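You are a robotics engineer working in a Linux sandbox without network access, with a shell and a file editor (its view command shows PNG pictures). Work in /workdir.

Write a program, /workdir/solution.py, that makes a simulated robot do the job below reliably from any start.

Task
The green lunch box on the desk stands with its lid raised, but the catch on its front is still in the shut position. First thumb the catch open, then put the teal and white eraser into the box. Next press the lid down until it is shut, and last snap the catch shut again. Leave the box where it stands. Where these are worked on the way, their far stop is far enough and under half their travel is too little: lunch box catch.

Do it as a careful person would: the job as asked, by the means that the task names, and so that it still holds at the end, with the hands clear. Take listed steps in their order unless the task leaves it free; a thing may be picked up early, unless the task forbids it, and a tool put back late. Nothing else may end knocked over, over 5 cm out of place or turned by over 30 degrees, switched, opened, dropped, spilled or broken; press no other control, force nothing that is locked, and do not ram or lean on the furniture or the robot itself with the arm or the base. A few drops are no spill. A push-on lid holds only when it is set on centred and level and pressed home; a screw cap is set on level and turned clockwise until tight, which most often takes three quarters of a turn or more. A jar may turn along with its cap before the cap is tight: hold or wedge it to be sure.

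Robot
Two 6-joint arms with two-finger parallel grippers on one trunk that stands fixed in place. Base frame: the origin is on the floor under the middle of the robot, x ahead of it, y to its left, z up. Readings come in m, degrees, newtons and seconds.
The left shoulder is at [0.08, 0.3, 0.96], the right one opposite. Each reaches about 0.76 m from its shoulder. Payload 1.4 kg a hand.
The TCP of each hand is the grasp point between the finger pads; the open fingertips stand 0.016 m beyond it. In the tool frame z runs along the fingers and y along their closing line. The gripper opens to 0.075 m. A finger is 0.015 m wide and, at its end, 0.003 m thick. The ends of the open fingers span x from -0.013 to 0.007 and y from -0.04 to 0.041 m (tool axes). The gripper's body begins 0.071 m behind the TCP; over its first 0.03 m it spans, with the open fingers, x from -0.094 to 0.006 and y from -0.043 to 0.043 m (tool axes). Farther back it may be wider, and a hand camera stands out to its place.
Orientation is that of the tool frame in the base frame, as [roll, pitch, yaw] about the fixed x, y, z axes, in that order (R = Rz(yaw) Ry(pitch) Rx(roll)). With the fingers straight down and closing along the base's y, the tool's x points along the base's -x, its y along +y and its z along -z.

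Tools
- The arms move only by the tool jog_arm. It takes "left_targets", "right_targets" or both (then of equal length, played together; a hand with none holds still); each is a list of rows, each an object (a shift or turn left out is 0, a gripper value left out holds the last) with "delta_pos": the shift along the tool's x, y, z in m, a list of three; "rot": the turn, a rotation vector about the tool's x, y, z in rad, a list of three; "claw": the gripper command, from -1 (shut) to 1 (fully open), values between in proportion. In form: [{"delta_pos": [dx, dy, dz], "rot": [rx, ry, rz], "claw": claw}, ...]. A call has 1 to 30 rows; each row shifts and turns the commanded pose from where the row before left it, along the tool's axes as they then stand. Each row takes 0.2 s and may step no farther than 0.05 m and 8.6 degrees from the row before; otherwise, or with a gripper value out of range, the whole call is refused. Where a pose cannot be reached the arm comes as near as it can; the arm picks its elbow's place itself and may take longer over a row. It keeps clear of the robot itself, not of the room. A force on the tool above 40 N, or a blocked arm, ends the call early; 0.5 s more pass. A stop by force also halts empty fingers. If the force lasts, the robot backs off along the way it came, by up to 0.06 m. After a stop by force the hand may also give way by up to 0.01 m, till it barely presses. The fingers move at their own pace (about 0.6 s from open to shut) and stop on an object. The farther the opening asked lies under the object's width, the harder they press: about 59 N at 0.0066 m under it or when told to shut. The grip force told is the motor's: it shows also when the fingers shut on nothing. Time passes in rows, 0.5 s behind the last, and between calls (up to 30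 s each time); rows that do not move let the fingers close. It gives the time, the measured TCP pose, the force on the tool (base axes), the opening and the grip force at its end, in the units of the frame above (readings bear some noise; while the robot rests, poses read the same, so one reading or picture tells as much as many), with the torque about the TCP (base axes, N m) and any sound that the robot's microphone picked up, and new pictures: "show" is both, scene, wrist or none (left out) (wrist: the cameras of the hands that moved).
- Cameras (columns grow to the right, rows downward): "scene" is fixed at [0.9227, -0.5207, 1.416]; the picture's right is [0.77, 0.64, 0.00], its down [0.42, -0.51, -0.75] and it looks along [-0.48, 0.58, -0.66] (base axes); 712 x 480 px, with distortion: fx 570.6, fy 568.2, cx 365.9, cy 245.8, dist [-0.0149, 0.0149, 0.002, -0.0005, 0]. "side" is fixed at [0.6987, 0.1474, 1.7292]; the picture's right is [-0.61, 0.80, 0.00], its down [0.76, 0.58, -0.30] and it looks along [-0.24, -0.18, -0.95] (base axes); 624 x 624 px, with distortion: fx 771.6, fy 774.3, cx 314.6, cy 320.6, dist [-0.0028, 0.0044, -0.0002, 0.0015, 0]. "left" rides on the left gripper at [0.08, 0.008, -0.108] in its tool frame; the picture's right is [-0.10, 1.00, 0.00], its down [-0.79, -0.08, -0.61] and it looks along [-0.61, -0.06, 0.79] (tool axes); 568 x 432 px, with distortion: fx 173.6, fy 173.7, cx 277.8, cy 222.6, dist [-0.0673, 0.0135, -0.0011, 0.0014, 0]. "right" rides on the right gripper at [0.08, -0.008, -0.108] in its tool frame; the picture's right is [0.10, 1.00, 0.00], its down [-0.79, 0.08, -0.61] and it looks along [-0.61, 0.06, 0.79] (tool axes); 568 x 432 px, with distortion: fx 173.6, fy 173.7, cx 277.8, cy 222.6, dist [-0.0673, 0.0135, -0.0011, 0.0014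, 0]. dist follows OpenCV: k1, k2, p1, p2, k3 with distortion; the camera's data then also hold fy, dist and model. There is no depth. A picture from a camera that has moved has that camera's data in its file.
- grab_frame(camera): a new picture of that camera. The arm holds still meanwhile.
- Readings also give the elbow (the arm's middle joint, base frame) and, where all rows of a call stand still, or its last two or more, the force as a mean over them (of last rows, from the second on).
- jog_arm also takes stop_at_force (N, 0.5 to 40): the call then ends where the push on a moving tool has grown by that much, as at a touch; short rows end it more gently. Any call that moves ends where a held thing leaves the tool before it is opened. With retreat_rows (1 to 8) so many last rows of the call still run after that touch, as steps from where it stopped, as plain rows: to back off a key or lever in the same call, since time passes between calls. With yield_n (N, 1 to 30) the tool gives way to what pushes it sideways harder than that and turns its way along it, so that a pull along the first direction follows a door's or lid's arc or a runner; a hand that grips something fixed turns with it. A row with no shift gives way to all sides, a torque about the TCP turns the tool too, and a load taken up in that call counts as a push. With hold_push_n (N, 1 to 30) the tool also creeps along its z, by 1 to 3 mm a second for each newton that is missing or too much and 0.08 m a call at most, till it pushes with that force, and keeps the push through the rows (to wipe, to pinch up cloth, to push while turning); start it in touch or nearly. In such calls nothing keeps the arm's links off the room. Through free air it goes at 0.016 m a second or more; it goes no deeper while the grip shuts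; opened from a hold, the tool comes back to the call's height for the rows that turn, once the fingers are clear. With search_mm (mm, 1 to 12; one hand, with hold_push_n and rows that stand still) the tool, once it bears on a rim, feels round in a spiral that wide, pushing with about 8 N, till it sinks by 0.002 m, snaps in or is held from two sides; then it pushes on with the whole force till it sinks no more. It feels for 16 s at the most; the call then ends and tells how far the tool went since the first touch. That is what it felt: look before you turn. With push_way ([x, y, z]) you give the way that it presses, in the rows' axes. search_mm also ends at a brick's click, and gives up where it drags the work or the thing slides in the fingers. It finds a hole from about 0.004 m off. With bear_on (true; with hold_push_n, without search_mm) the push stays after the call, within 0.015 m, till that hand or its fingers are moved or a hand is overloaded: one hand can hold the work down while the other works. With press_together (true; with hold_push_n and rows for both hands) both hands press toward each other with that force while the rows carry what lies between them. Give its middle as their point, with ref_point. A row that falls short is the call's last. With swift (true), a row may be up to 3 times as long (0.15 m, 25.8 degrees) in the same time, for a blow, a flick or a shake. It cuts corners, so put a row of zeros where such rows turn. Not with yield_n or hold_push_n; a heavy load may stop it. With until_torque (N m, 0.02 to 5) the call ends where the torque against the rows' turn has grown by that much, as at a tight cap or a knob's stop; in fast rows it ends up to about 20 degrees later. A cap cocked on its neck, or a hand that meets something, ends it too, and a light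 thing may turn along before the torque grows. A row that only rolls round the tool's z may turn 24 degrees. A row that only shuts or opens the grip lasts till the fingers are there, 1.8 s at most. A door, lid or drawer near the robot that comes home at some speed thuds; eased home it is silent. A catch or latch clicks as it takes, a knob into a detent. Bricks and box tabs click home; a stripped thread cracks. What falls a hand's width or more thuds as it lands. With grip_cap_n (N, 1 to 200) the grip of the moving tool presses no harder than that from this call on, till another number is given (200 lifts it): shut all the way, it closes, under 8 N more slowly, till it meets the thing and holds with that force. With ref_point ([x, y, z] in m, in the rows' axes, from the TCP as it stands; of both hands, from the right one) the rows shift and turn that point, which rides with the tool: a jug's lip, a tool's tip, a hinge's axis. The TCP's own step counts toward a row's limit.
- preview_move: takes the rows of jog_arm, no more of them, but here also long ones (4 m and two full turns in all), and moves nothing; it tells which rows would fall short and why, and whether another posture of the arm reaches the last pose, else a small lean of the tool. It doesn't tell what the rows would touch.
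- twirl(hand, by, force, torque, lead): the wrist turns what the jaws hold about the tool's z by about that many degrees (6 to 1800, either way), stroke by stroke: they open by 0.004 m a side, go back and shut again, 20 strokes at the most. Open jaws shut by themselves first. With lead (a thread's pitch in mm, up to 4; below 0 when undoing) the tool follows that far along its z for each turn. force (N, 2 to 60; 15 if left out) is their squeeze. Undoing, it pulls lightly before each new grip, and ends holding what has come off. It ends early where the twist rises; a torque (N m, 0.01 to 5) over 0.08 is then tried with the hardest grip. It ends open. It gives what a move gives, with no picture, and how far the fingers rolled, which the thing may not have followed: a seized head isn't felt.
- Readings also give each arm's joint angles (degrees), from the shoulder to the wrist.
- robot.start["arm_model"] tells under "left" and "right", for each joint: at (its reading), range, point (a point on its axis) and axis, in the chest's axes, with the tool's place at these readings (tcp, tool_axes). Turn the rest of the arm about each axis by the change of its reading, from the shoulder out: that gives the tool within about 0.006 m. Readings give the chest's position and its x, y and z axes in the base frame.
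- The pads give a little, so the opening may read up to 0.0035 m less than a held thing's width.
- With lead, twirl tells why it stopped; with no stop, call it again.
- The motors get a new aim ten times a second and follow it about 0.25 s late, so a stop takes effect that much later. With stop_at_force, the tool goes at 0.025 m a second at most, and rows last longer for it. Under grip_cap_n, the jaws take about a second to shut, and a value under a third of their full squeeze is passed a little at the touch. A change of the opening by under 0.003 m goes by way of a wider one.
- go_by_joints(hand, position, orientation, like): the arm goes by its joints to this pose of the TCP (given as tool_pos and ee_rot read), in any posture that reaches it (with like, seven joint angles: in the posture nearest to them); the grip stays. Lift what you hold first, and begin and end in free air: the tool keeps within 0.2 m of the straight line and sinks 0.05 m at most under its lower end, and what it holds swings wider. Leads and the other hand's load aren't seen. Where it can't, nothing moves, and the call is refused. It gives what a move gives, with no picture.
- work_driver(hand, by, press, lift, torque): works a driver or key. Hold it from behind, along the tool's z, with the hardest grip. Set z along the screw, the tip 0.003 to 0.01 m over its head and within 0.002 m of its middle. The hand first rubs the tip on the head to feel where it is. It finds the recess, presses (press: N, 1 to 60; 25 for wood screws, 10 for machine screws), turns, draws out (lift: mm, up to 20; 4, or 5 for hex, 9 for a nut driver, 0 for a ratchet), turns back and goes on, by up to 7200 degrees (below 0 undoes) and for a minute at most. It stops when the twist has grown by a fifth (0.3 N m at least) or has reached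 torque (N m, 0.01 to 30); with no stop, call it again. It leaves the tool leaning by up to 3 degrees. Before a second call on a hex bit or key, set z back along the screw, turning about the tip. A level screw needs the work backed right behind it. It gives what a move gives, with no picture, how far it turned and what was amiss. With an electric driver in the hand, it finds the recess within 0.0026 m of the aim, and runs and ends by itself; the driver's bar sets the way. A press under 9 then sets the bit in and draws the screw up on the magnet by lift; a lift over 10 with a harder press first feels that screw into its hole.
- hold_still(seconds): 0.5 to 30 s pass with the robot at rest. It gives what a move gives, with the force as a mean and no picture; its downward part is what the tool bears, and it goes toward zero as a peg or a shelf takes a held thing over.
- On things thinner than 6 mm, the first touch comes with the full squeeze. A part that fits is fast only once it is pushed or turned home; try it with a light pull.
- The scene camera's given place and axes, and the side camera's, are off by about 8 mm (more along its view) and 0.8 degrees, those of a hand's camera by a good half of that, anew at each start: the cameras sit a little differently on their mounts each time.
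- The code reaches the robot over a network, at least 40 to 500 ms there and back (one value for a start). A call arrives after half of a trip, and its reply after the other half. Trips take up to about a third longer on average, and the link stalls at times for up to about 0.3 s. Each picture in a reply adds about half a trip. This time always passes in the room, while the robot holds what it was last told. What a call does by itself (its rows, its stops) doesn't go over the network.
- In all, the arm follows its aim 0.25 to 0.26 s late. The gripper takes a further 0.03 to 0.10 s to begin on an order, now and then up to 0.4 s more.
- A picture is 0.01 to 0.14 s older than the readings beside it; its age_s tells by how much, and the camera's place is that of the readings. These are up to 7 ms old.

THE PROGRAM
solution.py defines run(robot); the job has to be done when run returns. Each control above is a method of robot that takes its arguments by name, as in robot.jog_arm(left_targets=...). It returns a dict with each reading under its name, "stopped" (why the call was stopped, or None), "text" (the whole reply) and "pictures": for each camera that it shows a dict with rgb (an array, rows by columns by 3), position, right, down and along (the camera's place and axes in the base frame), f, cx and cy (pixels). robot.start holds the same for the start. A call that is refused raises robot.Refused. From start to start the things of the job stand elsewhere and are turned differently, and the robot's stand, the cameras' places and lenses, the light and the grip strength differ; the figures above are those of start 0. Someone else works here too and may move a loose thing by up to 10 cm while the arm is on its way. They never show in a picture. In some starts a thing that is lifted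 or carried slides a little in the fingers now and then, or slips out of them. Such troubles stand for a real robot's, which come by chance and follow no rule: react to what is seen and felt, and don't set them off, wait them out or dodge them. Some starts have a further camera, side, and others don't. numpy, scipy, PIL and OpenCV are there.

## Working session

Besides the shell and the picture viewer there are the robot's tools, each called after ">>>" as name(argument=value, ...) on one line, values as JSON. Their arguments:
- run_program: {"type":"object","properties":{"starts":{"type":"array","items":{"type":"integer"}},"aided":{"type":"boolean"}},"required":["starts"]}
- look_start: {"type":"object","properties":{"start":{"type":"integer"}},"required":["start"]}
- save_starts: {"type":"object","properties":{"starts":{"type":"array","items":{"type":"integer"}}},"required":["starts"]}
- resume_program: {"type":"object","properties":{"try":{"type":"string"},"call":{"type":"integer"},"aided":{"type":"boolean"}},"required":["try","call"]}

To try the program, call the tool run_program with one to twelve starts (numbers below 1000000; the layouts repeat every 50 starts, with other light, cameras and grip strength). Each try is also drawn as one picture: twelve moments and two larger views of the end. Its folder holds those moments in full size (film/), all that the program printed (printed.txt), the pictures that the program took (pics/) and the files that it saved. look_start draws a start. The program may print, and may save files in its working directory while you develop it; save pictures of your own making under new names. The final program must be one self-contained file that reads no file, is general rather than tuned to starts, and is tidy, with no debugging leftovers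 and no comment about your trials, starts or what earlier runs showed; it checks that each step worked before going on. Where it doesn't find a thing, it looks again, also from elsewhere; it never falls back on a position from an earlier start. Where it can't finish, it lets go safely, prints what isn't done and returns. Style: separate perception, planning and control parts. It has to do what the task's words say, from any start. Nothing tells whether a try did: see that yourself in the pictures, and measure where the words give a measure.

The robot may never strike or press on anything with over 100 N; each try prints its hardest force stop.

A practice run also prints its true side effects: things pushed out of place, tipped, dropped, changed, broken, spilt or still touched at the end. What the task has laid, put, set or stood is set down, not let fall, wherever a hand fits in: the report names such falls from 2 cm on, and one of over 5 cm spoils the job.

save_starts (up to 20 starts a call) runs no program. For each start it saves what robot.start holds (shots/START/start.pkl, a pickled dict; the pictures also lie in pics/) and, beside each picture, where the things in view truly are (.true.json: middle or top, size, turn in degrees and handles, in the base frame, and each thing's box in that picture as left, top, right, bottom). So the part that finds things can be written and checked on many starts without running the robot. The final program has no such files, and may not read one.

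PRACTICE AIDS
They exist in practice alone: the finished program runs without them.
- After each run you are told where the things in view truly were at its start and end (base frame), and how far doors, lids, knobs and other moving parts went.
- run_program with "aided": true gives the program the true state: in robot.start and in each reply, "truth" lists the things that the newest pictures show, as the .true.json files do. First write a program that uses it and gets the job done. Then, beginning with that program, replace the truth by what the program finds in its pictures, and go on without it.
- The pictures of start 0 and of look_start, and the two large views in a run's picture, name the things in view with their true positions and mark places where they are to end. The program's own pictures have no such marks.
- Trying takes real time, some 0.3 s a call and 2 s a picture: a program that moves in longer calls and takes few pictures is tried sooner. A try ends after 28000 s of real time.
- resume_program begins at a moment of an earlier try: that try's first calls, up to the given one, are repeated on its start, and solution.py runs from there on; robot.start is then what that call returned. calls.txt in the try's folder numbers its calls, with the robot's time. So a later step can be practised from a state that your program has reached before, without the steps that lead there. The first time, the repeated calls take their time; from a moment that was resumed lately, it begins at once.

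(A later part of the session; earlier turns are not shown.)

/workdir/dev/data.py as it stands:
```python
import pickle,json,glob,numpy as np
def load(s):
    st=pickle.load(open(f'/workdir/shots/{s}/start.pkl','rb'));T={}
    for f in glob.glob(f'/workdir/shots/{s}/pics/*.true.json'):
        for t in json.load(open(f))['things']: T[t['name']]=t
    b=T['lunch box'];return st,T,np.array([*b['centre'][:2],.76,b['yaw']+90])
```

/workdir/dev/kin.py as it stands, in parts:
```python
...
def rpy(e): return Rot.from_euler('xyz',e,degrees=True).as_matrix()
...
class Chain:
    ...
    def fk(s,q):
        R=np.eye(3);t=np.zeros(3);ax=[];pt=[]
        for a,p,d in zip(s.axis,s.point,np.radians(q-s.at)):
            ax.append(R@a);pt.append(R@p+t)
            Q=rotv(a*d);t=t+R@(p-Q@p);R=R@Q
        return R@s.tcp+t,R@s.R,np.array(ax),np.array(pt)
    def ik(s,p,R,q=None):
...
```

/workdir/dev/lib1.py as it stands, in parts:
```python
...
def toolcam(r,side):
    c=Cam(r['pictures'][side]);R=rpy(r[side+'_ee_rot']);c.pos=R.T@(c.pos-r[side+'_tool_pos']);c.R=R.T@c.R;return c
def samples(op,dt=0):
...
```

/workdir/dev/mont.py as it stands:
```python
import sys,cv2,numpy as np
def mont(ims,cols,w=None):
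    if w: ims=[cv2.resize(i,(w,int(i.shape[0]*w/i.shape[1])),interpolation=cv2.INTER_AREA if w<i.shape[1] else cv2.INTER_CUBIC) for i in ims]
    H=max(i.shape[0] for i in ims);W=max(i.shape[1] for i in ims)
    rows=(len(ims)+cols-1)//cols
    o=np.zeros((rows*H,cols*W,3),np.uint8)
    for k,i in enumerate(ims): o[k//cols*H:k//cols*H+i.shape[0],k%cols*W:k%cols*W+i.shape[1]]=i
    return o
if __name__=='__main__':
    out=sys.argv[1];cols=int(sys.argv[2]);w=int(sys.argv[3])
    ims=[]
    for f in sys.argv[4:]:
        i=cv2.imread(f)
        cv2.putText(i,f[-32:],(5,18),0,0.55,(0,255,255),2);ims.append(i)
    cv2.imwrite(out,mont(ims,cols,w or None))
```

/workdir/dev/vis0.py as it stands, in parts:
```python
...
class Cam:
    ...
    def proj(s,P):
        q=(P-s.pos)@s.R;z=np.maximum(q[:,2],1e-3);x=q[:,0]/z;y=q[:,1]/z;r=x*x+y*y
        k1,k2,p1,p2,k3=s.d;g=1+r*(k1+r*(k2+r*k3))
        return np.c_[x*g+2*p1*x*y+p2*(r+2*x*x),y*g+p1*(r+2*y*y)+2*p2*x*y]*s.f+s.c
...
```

```bash
cd /workdir; cat dev/e6.py; cat runs/008_start8/printed.txt | head -60; cat shots/8/pics/*scene*.true.json | head -c 2500; python3 dev/mont.py dev/m1.png 2 640 shots/8/pics/000_scene.png shots/8/pics/000_side.png shots/8/pics/000_left.png shots/8/pics/000_right.png
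```

```text
def run(robot):
    a=VArm(robot,'right');a.init(robot.start);yaw=a.x[3]
    b=VArm(robot,'left');b.init(robot.start)
    a.go(a.p+[0,0,0.04]);R=aim(yaw+15,25)
    a.to([-.11,-.03,.13],R);a.calib()
    a.look(a.to([-.06,0,.09],R,claw=-1,show='both'))
    b.go(b.p+[0,0,0.04]);Rl=aim(b.az(b.W([0,.06,0])),42)
    b.to([-.08,.14,.13],Rl);b.calib()
    b.look(b.to([-.03,.08,.08],Rl,claw=-1,show='wrist'))
    b.look(b.to([0,.06,.03],Rl,show='wrist',step=.01))
    b.look(b.to([0,.06,.004],Rl,show='wrist',step=.01))
    q=b.tip();q[2]=.003
    for f in (4,10,18):
        b.look(b.push(q,Rl,[0,0,-f],show='wrist',step=.005))
    a.x=b.x
    a.look(a.to([-.052,0,.07],R,show='wrist',step=.01))
    a.look(a.to([-.056,0,.050],R,inc=True,show='both',step=.005))
    for f in (1,2,3,4,5,6,7,8,9,10,12):
        a.look(a.push([-.06,0,.049],R,[-f,0,-.3*f],show='wrist',step=.004))
        if a.catch>40: break
    a.look(a.go(a.p+[0,0,0],show='both'))
    save()
 r 1.1 lag [-1.9  0.9 -6.7] F [ 0.  -0.5 -2.9] op 0.0749 
 r 2.7 lag [ 0.1 -0.2 -0.8] F [ 3.9 -0.2  0.3] op 0.0749 
mount [-6.  -1.   1.5  0.   0.   0. ] 0.7530341746452232
 r 7.6 lag [-2.7 -0.8  1.2] F [-7.6 -2.9  0. ] op 0.0001 
  LOOK  tip [-63.7  -7.2  87.9] dp [-0.4 -6.6 -3.1] dR [ 0.3  1.9 -0.2] n 122 med 0.12 | box ([0.515, -0.15, 0.781], -90.0, 0) lid 75.0 catch 0.0
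 l 8.9 lag [-1.4  0.5 -5.8] F [-1.  -0.4 -2.9] op 0.075 
 l 11.8 lag [ 0.  -0.4  6.5] F [0.1 0.4 3.1] op 0.075 
mount [ 0.75  2.5  -1.5   0.    0.    0.  ] 0.7896506410683916
 l 16.8 lag [-0.7  2.7  1.3] F [-7.8  7.2  0. ] op 0.0 
  LOOK  tip [-35.1  77.6  88.2] dp [-5.2 -5.1  6.4] dR [-1.1 -2.9  2.3] n 130 med 0.13 | box ([0.515, -0.15, 0.781], -90.0, 0) lid 75.0 catch 0.0
 l 19.1 lag [-0.6 -1.6  5. ] F [-6.2  4.6  1.3] op 0.0 
  LOOK  tip [-0.5 55.8 33.9] dp [-5.2 -7.7  5.3] dR [-0.9 -3.   2.1] n 145 med 0.17 | box ([0.515, -0.15, 0.781], -90.0, 0) lid 75.0 catch 0.0
 l 20.5 lag [ 1.2 -3.9 10. ] F [ 0.3 -0.3  2.6] op 0.0 
  LOOK  tip [ 2.  55.3 13.5] dp [-4.7 -8.4  4.6] dR [-1.1 -3.5  2.2] n 137 med 0.26 | box ([0.515, -0.15, 0.781], -90.0, 0) lid 75.0 catch 0.0
 l 22.9 lag [ 14.6 -11.3  29.3] F [-1.1 -0.3  4.7] op 0.0 
     force [ 1.1 -1.2 -5.6]
  LOOK  tip [-0.1 58.3  5.3] dp [-4.1 -8.8  5. ] dR [-1.2 -3.7  2.2] n 133 med 0.24 | box ([0.515, -0.15, 0.781], -90.0, 0) lid 75.1 catch 0.0
 l 26.0 lag [ 42.2 -34.2  64.7] F [-8.4  5.2 12.1] op 0.0 
     force [  1.3  -1.3 -11.8]
  LOOK  tip [-0.2 58.3  5.2] dp [ -3.2 -10.    6.6] dR [-1.6 -4.   2.2] n 133 med 0.27 | box ([0.515, -0.15, 0.781], -90.0, 0) lid 75.2 catch 0.0
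 l 30.1 lag [ 86.2 -73.2 109.1] F [ 1.7 -0.7  0.9] op 0.0 {'stopped': 'stopped in row 14 (left hand): the arm was blocked (hand on something outside); the commanded pose is now the measured one', 'stops so far': 1, 'stopped in row 14 (left hand)': 'the arm was blocked (hand on something outside); the commanded pose is now the measured one'}
     force [  0.6  -0.7 -19.4]
  LOOK  tip [ 2.2 56.2  7. ] dp [-3.1 -8.9  4.8] dR [-1.4 -3.5  2.4] n 137 med 0.26 | box ([0.516, -0.151, 0.781], -90.0, 0) lid 77.1 catch 0.0
 r 31.5 lag [-0.2 -0.7  5.9] F [-2.6 -2.   2.7] op 0.0001 {'stops so far': 1}
  LOOK  tip [-51.6  -1.2  76.2] dp [ 0.2 -7.3 -2.8] dR [ 0.2  1.9 -0.2] n 112 med 0.16 | box ([0.516, -0.151, 0.781], -90.0, 0) lid 105.0 catch 0.0
 r 33.5 lag [ 2.6  0.7 12. ] F [-0.2 -0.6  5.3] op 0.0001 {'stops so far': 1}
  LOOK  tip [-53.4   0.4  56.5] dp [-0.3 -7.5 -2.5] dR [0.1 2.  0.1] n 119 med 0.17 | box ([0.516, -0.15, 0.781], -90.0, 0) lid 105.0 catch 0.0
 r 35.2 lag [6.4 0.4 7.3] F [3.4 0.  1.8] op 0.0001 {'stops so far': 1}
     force [ 0.6  0.  -2.6]
  LOOK  tip [-62.4  -2.1  51.7] dp [ 0.6 -6.5 -2.7] dR [-0.   1.9 -0.8] n 116 med 0.22 | box ([0.517, -0.149, 0.781], -91.0, 0) lid 105.0 catch 0.3
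 r 36.6 lag [14.2  1.1 11.3] F [ 0.5 -1.   1.1] op 0.0001 {'stops so far': 1}
     force [-0.5  0.1 -2.8]
  LOOK  tip [-62.6  -1.9  51.7] dp [ 1.  -6.9 -2.7] dR [-0.2  1.8 -1. ] n 116 med 0.21 | box ([0.517, -0.149, 0.781], -91.0, 0) lid 105.0 catch 0.7
 r 38.0 lag [22.8  2.4 15.2] F [7.4 2.  2. ] op 0.0001 {'stops so far': 1}
     force [-1.8  0.1 -2.9]
  LOOK  tip [-62.7  -1.9  51.6] dp [ 0.4 -7.3 -2.7] dR [-0.2  1.8 -1. ] n 115 med 0.21 | box ([0.516, -0.149, 0.781], -91.0, 0) lid 105.0 catch 0.9
 r 39.5 lag [9.9 0.8 8.9] F [ 0.4 -1.6  3.5] op 0.0001 {'stops so far': 1}
     force [-0.6 -0.2 -2.2]
  LOOK  tip [-86.8  -4.   42.3] dp [-0.4 -6.1 -1.8] dR [-0.3  1.9 -1.2] n 111 med 0.29 | box ([0.516, -0.149, 0.781], -91.0, 0) lid 105.0 catch 61.4
 r 40.5 lag [9.9 0.8 9. ] F [ 0.1 -1.6  1.1] op 0.0001 {'stops so far': 1}
  LOOK  tip [-86.9  -4.   42.4] dp [-0.5 -6.1 -1.9] dR [-0.3  1.9 -1.2] n 111 med 0.29 | box ([0.516, -0.149, 0.781], -91.0, 0) lid 105.0 catch 61.4
{"time_s": 0.0, "things": [{"name": "lunch box catch", "centre": [0.437, -0.15, 0.807], "handles": [[0.431, -0.15, 0.817]], "moves": "turns", "axis": [0.0, -1.0, 0.0], "pivot": [0.443, -0.15, 0.79], "now": 0.0, "shut_open": [0.0, 80.0], "box": [248, 311, 274, 327]}, {"name": "eraser", "centre": [0.541, 0.159, 0.766], "size": [0.062, 0.022, 0.012], "yaw": 41.0, "tilt": 0, "foot_top_z": [0.76, 0.772], "box": [461, 393, 505, 439]}, {"name": "lunch box", "centre": [0.515, -0.15, 0.781], "size": [0.21, 0.138, 0.043], "yaw": -90.0, "tilt": 0, "foot_top_z": [0.76, 0.803], "box": [184, 325, 333, 426]}, {"name": "lunch box lid", "centre": [0.589, -0.15, 0.881], "handles": [[0.555, -0.15, 0.944]], "moves": "turns", "axis": [0.0, 1.0, 0.0], "pivot": [0.586, -0.15, 0.804], "now": 75.0, "shut_open": [0.0, 105.0], "box": [138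, 334, 324, 437]}, {"name": "rear wheel", "centre": [0.658, 0.36, 0.766], "moves": "turns", "axis": [0.94, 0.34, 0.0], "pivot": [0.658, 0.36, 0.766], "now": 0.0, "shut_open": [0.0, 360.0]}, {"name": "toy car", "centre": [0.665, 0.34, 0.773], "size": [0.072, 0.028, 0.018], "yaw": -70.0, "tilt": 0, "foot_top_z": [0.764, 0.782]}, {"name": "front wheel", "centre": [0.672, 0.32, 0.766], "moves": "turns", "axis": [0.94, 0.34, 0.0], "pivot": [0.672, 0.32, 0.766], "now": 0.0, "shut_open": [0.0, 360.0]}, {"name": "tumbler", "centre": [0.73, -0.32, 0.806], "size": [0.08, 0.078, 0.092], "yaw": -90.0, "tilt": 0, "foot_top_z": [0.76, 0.852], "box": [29, 480, 90, 496]}, {"name": "coin", "centre": [0.7, 0.2, 0.761], "size": [0.024, 0.024, 0.002], "yaw": -90.0, "tilt": 0, "foot_top_z": [0.76, 0.762]}, {"name": "letter block", "centre": [0.775, 0.3, 0.777], "size": [0.034, 0.034, 0.034], "yaw": -102.0, "tilt": 0, "foot_top_z": [0.76, 0.794]}, {"name": "notebook", "centre": [0.74, -0.1, 0.766], "size": [0.155, 0.21, 0.013], "yaw": -86.0, "tilt": 0, "foot_top_z": [0.76, 0.773], "box": [205, 471, 334, 496]}, {"name": "coin", "centre": [0.78, 0.2, 0.761], "size": [0.024, 0.024, 0.002], "yaw": -90.0, "tilt": 0, "foot_top_z": [0.76, 0.762]}, {"name": "baseball cap", "centre": [0.756, 0.487, 0.811], "size": [0.165, 0.237, 0.102], "yaw": -65.0, "tilt": 2, "foot_top_z": [0.756, 0.866]}, {"name": "sponge", "centre": [0.72, -0.56, 0.778], "corners": [[0.76, -0.608, 0.775], [0.745, -0.503, 0.78], [0.68, -0.512, 0.78], [0.695, -0.617, 0.78]], "top_z": 0.795}, {"name": "pencil", "centre": [0.725, 0.04, 0.764], "size": [0.172, 0.008, 0.008], "yaw": -8.0, "tilt": 0, "foot_top_z": [
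```

View /workdir/dev/m1.png

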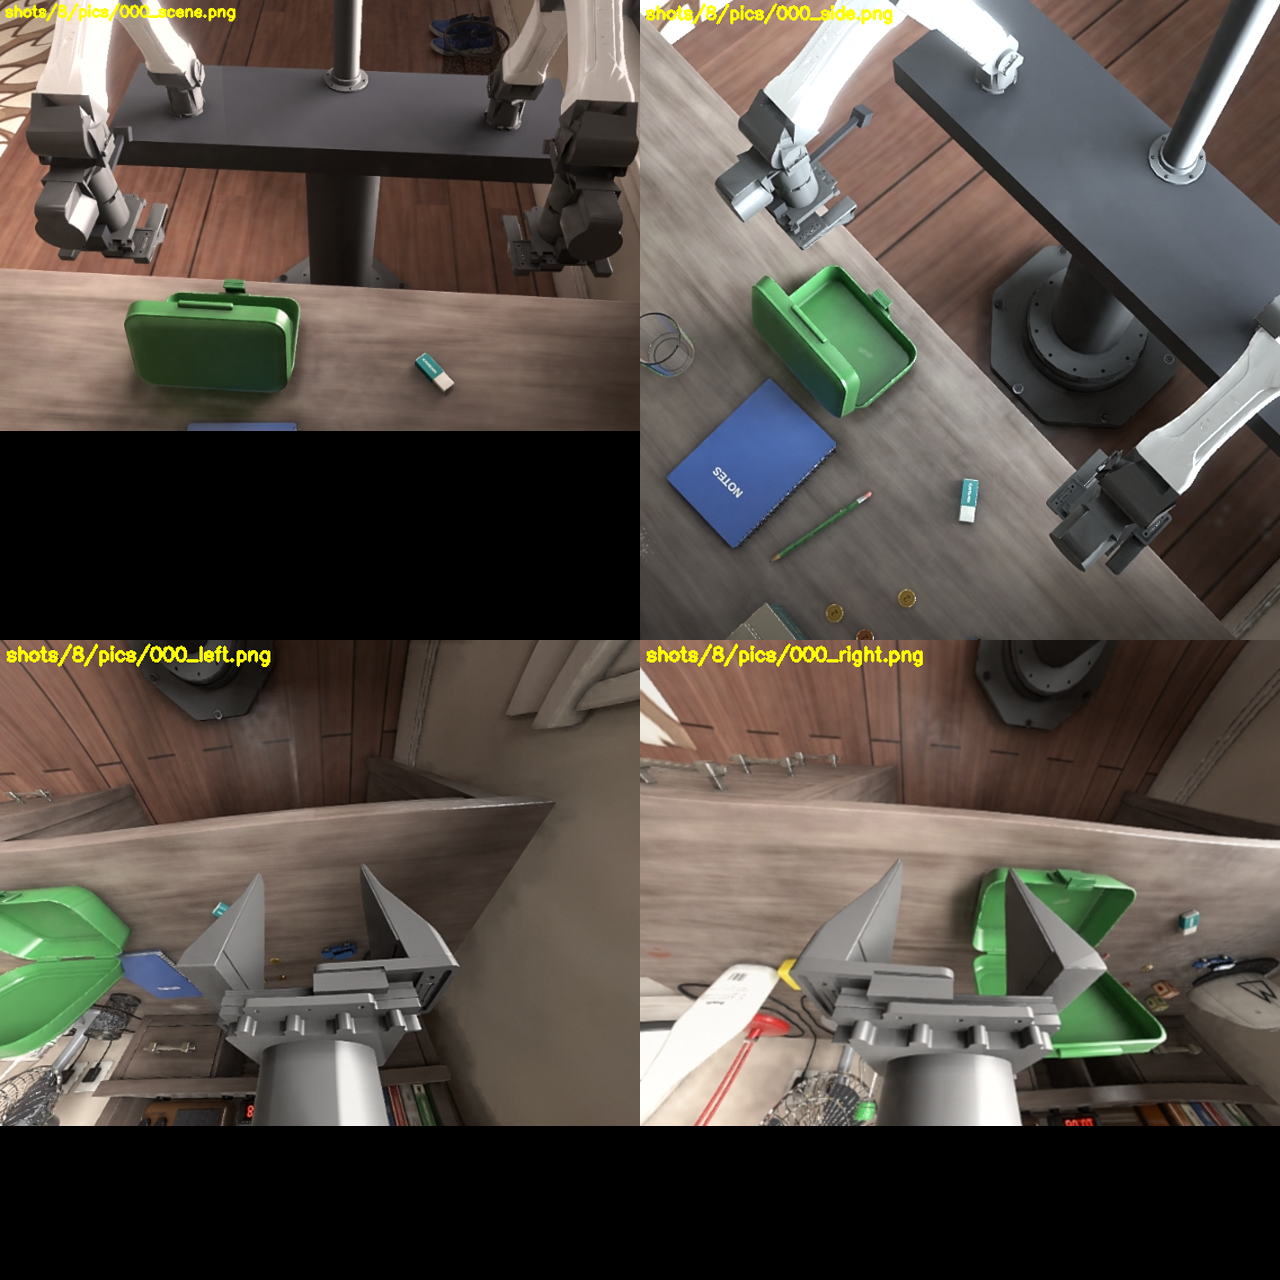

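```bash
cd /workdir; cat > dev/t9.py <<'E'
import sys;sys.path.insert(0,'dev')
from vis0 import *
from data import load
from mont import mont
np.set_printoptions(precision=2,suppress=True,linewidth=200)
ims=[]
for s in range(35):
    st,T,x=load(s);e=T['eraser'];c=np.array(e['centre'])
    for n in('scene','left'):
        cam=Cam(st['pictures'][n]);p=cam.proj(c[None])[0];w=34 if n=='scene' else 34
        im=cv2.getRectSubPix(cam.rgb[...,::-1].copy(),(2*w,2*w),tuple(p.tolist()));im=cv2.resize(im,(110,110),interpolation=cv2.INTER_CUBIC);cv2.putText(im,f'{s}',(2,12),0,.4,(0,255,255),1);ims.append(im)
cv2.imwrite('dev/m1.png',mont(ims,10))
E
python3 dev/t9.py; python3 - <<'E'
import pickle
st=pickle.load(open('/workdir/shots/8/start.pkl','rb'))
print([k for k in st]); print(st['arm_model']['left']); print({k:v for k,v in st['pictures']['left'].items() if k!='rgb'})
E
```

```text
['stopped', 'text', 'time', 'left_tool_pos', 'left_ee_rot', 'left_wrist_force', 'left_ft_torque', 'left_opening', 'left_finger_force', 'left_joint angles', 'left_elbow', 'right_tool_pos', 'right_ee_rot', 'right_wrist_force', 'right_ft_torque', 'right_opening', 'right_finger_force', 'right_joint angles', 'right_elbow', 'chest position', 'chest axes', 'pictures', 'arm_model']
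{'at': [-0.25, 26.61, 0.0, 92.56, 61.88, 89.62, -0.31], 'range': [[-148.0, 173.0], [-88.0, 118.0], [0.0, 0.0], [2.0, 175.0], [-88.0, 88.0], [2.0, 178.0], [-118.0, 118.0]], 'point': [[0.06, 0.3, -0.0409], [0.08, 0.3001, 0.0], [0.08, 0.3001, 0.0], [0.1982, 0.3006, 0.236], [0.4414, 0.3017, 0.169], [0.4796, 0.3019, 0.0943], [0.4394, 0.3014, 0.0598]], 'axis': [[0.0, 0.0, -1.0], [-0.0044, 1.0, 0.0], [0.0, 0.0, 0.0], [-0.0044, 1.0, 0.0], [-0.0044, 1.0, 0.0], [0.9998, 0.0044, -0.0182], [0.0182, 0.0067, 0.9998]], 'slides': [False, False, False, False, False, False, False], 'tcp': [0.3931, 0.3006, -0.0704], 'tool_axes': [[-0.9998, 0.001, 0.0182], [0.0008, 1.0, -0.0067], [-0.0182, -0.0067, -0.9998]]}
{'position': array([0.3144, 0.3098, 0.9994]), 'right': array([ 0.0982,  0.9951, -0.0071]), 'down': array([ 0.7983, -0.0746,  0.5976]), 'along': array([ 0.5942, -0.0643, -0.8017]), 'f': 173.6, 'cx': 277.8, 'cy': 222.6, 'fy': 173.7, 'dist': array([-0.0673,  0.0135, -0.0011,  0.0014,  0.    ]), 'model': 'radial', 'age_s': 0.044}
```

View /workdir/dev/m1.png

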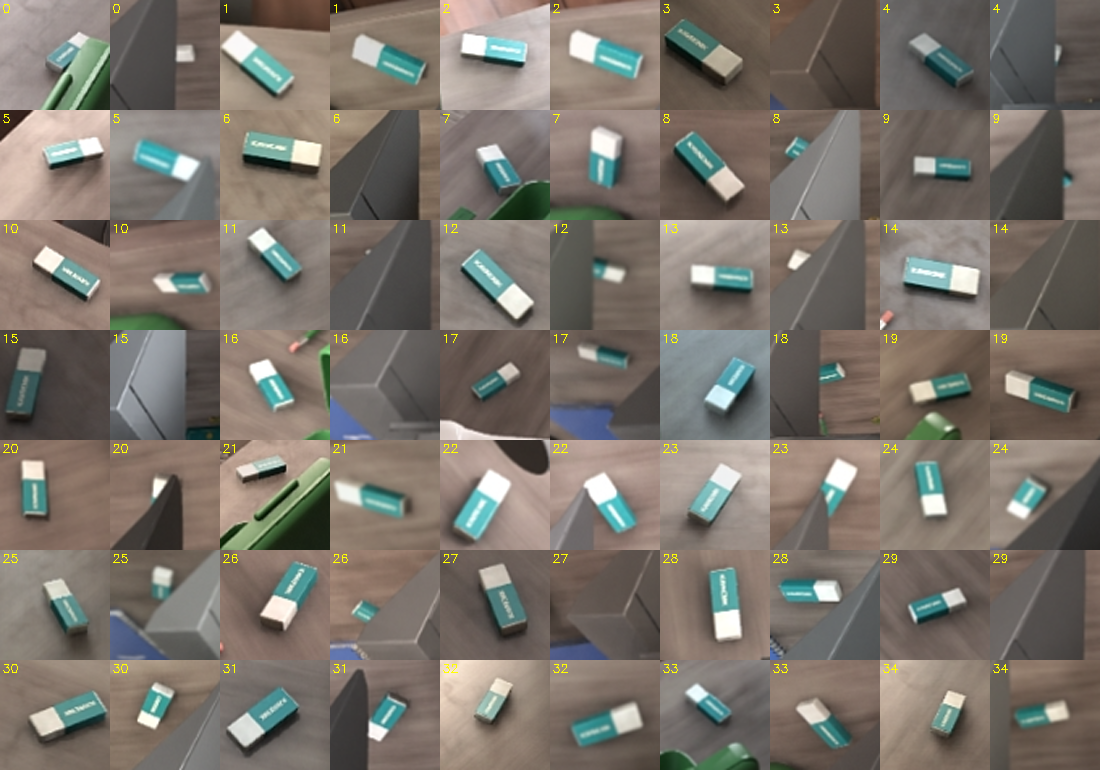

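```bash
cd /workdir; cat > dev/t10.py <<'E'
import sys,pickle;sys.path.insert(0,'dev')
from vis0 import *
from data import load
np.set_printoptions(precision=2,suppress=True,linewidth=200)
st,T,x=load(8)
for f in('runs/008_start8/log.pkl','runs/006_start8/log.pkl'):
  L=pickle.load(open(f,'rb'));prev={s:np.array(st[s+'_joint angles'])[Chain.USED] for s in('left','right')}
  for tag,side,r in L[:17]:
    if 'cmd' not in r or tag=='cal':continue
    ch=Chain(st,side);q=np.array(r[side+'_joint angles'])[Chain.USED]
    p,R,_,_=ch.fk(q);mp=np.array(r[side+'_tool_pos']);mR=rpy(r[side+'_ee_rot'])
    qc,e=ch.ik(r['cmd'][0]+p-mp,r['cmd'][1],q)
    print(side[0],'dq',(q-prev[side]).round(1),'lead',qc-q);prev[side]=q
print(L[3][2]['text'])
E
python3 dev/t10.py
```

```text
r dq [ 0.1 -1.1 -5.8  8.   0.   0. ] lead [-0.13 -0.89 -0.45  0.23  0.01 -0.13]
r dq [ 19.4 -16.6  25.7 -34.3   2.1   4.4] lead [ 0.16 -0.4   0.38 -0.41  0.27  0.03]
r dq [ 1.7 13.8 -8.8 -5.3  0.4  1.4] lead [ 0.19  0.6  -0.56 -0.12  0.6   0.2 ]
l dq [ 0.  -1.1 -6.2  8.   0.   0. ] lead [ 0.09 -0.64 -0.56  0.41  0.   -0.01]
l dq [ 39.6  -5.   17.9 -57.2  -0.7  -0.1] lead [ 0.11  0.73  0.26 -0.48  0.3  -0.49]
l dq [  1.6  20.  -18.2  -1.2   1.2   0.7] lead [ 0.23  0.54 -0.57 -0.07  0.25  0.09]
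l dq [ -1.6  15.2 -16.2   3.4  -3.1  -1.9] lead [-0.18  0.7  -0.39  0.21 -0.23 -0.61]
l dq [-0.1  2.2  0.6 -3.1 -0.1 -0.1] lead [-0.27  0.78  0.54 -0.53 -0.27 -0.37]
l dq [-0.1  1.3 -1.4  2.2 -0.1 -0.1] lead [ 0.04  2.3   0.66  1.69 -0.02 -0.1 ]
l dq [-0.1  0.2 -0.3  0.6 -0.2 -0.1] lead [ 0.12  4.6   2.42  5.55  0.39 -0.07]
l dq [ 0.1  0.  -0.2 -1.1  0.1  0.1] lead [-0.05  8.09  4.39 12.58  0.61 -0.36]
time: 9.3
left_tool_pos: [0.4769, -0.0595, 0.8559]
left_ee_rot: [-179.9, 41.9, 139.4]
left_wrist_force: [-6.0, 6.3, 1.3]
left_ft_torque: [0.01, 0.04, -0.06]
left_opening: 0.0
left_finger_force: 43.5
left_joint angles: [40.8, 40.1, 0.0, 86.4, 11.5, 90.0, 0.1]
left_elbow: [0.2015, 0.1763, 1.1617]
right_tool_pos: [0.3984, -0.299, 0.8849]
right_ee_rot: [179.6, 0.4, -179.7]
right_wrist_force: [-0.7, 0.8, -0.7]
right_ft_torque: [-0.02, 0.01, 0.0]
right_opening: 0.0749
right_finger_force: 0.0
right_joint angles: [0.0, 26.7, 0.0, 93.2, 59.7, 89.6, -0.2]
right_elbow: [0.1972, -0.2999, 1.1968]
left joints allow a turn about the tool's z of: [120.0, -120.0]
chest position: [0.0, -0.0, 0.96]
chest axes: [[1.0, 0.0, 0.0], [0.0, 1.0, 0.0], [0.0, 0.0, 1.0]]
```

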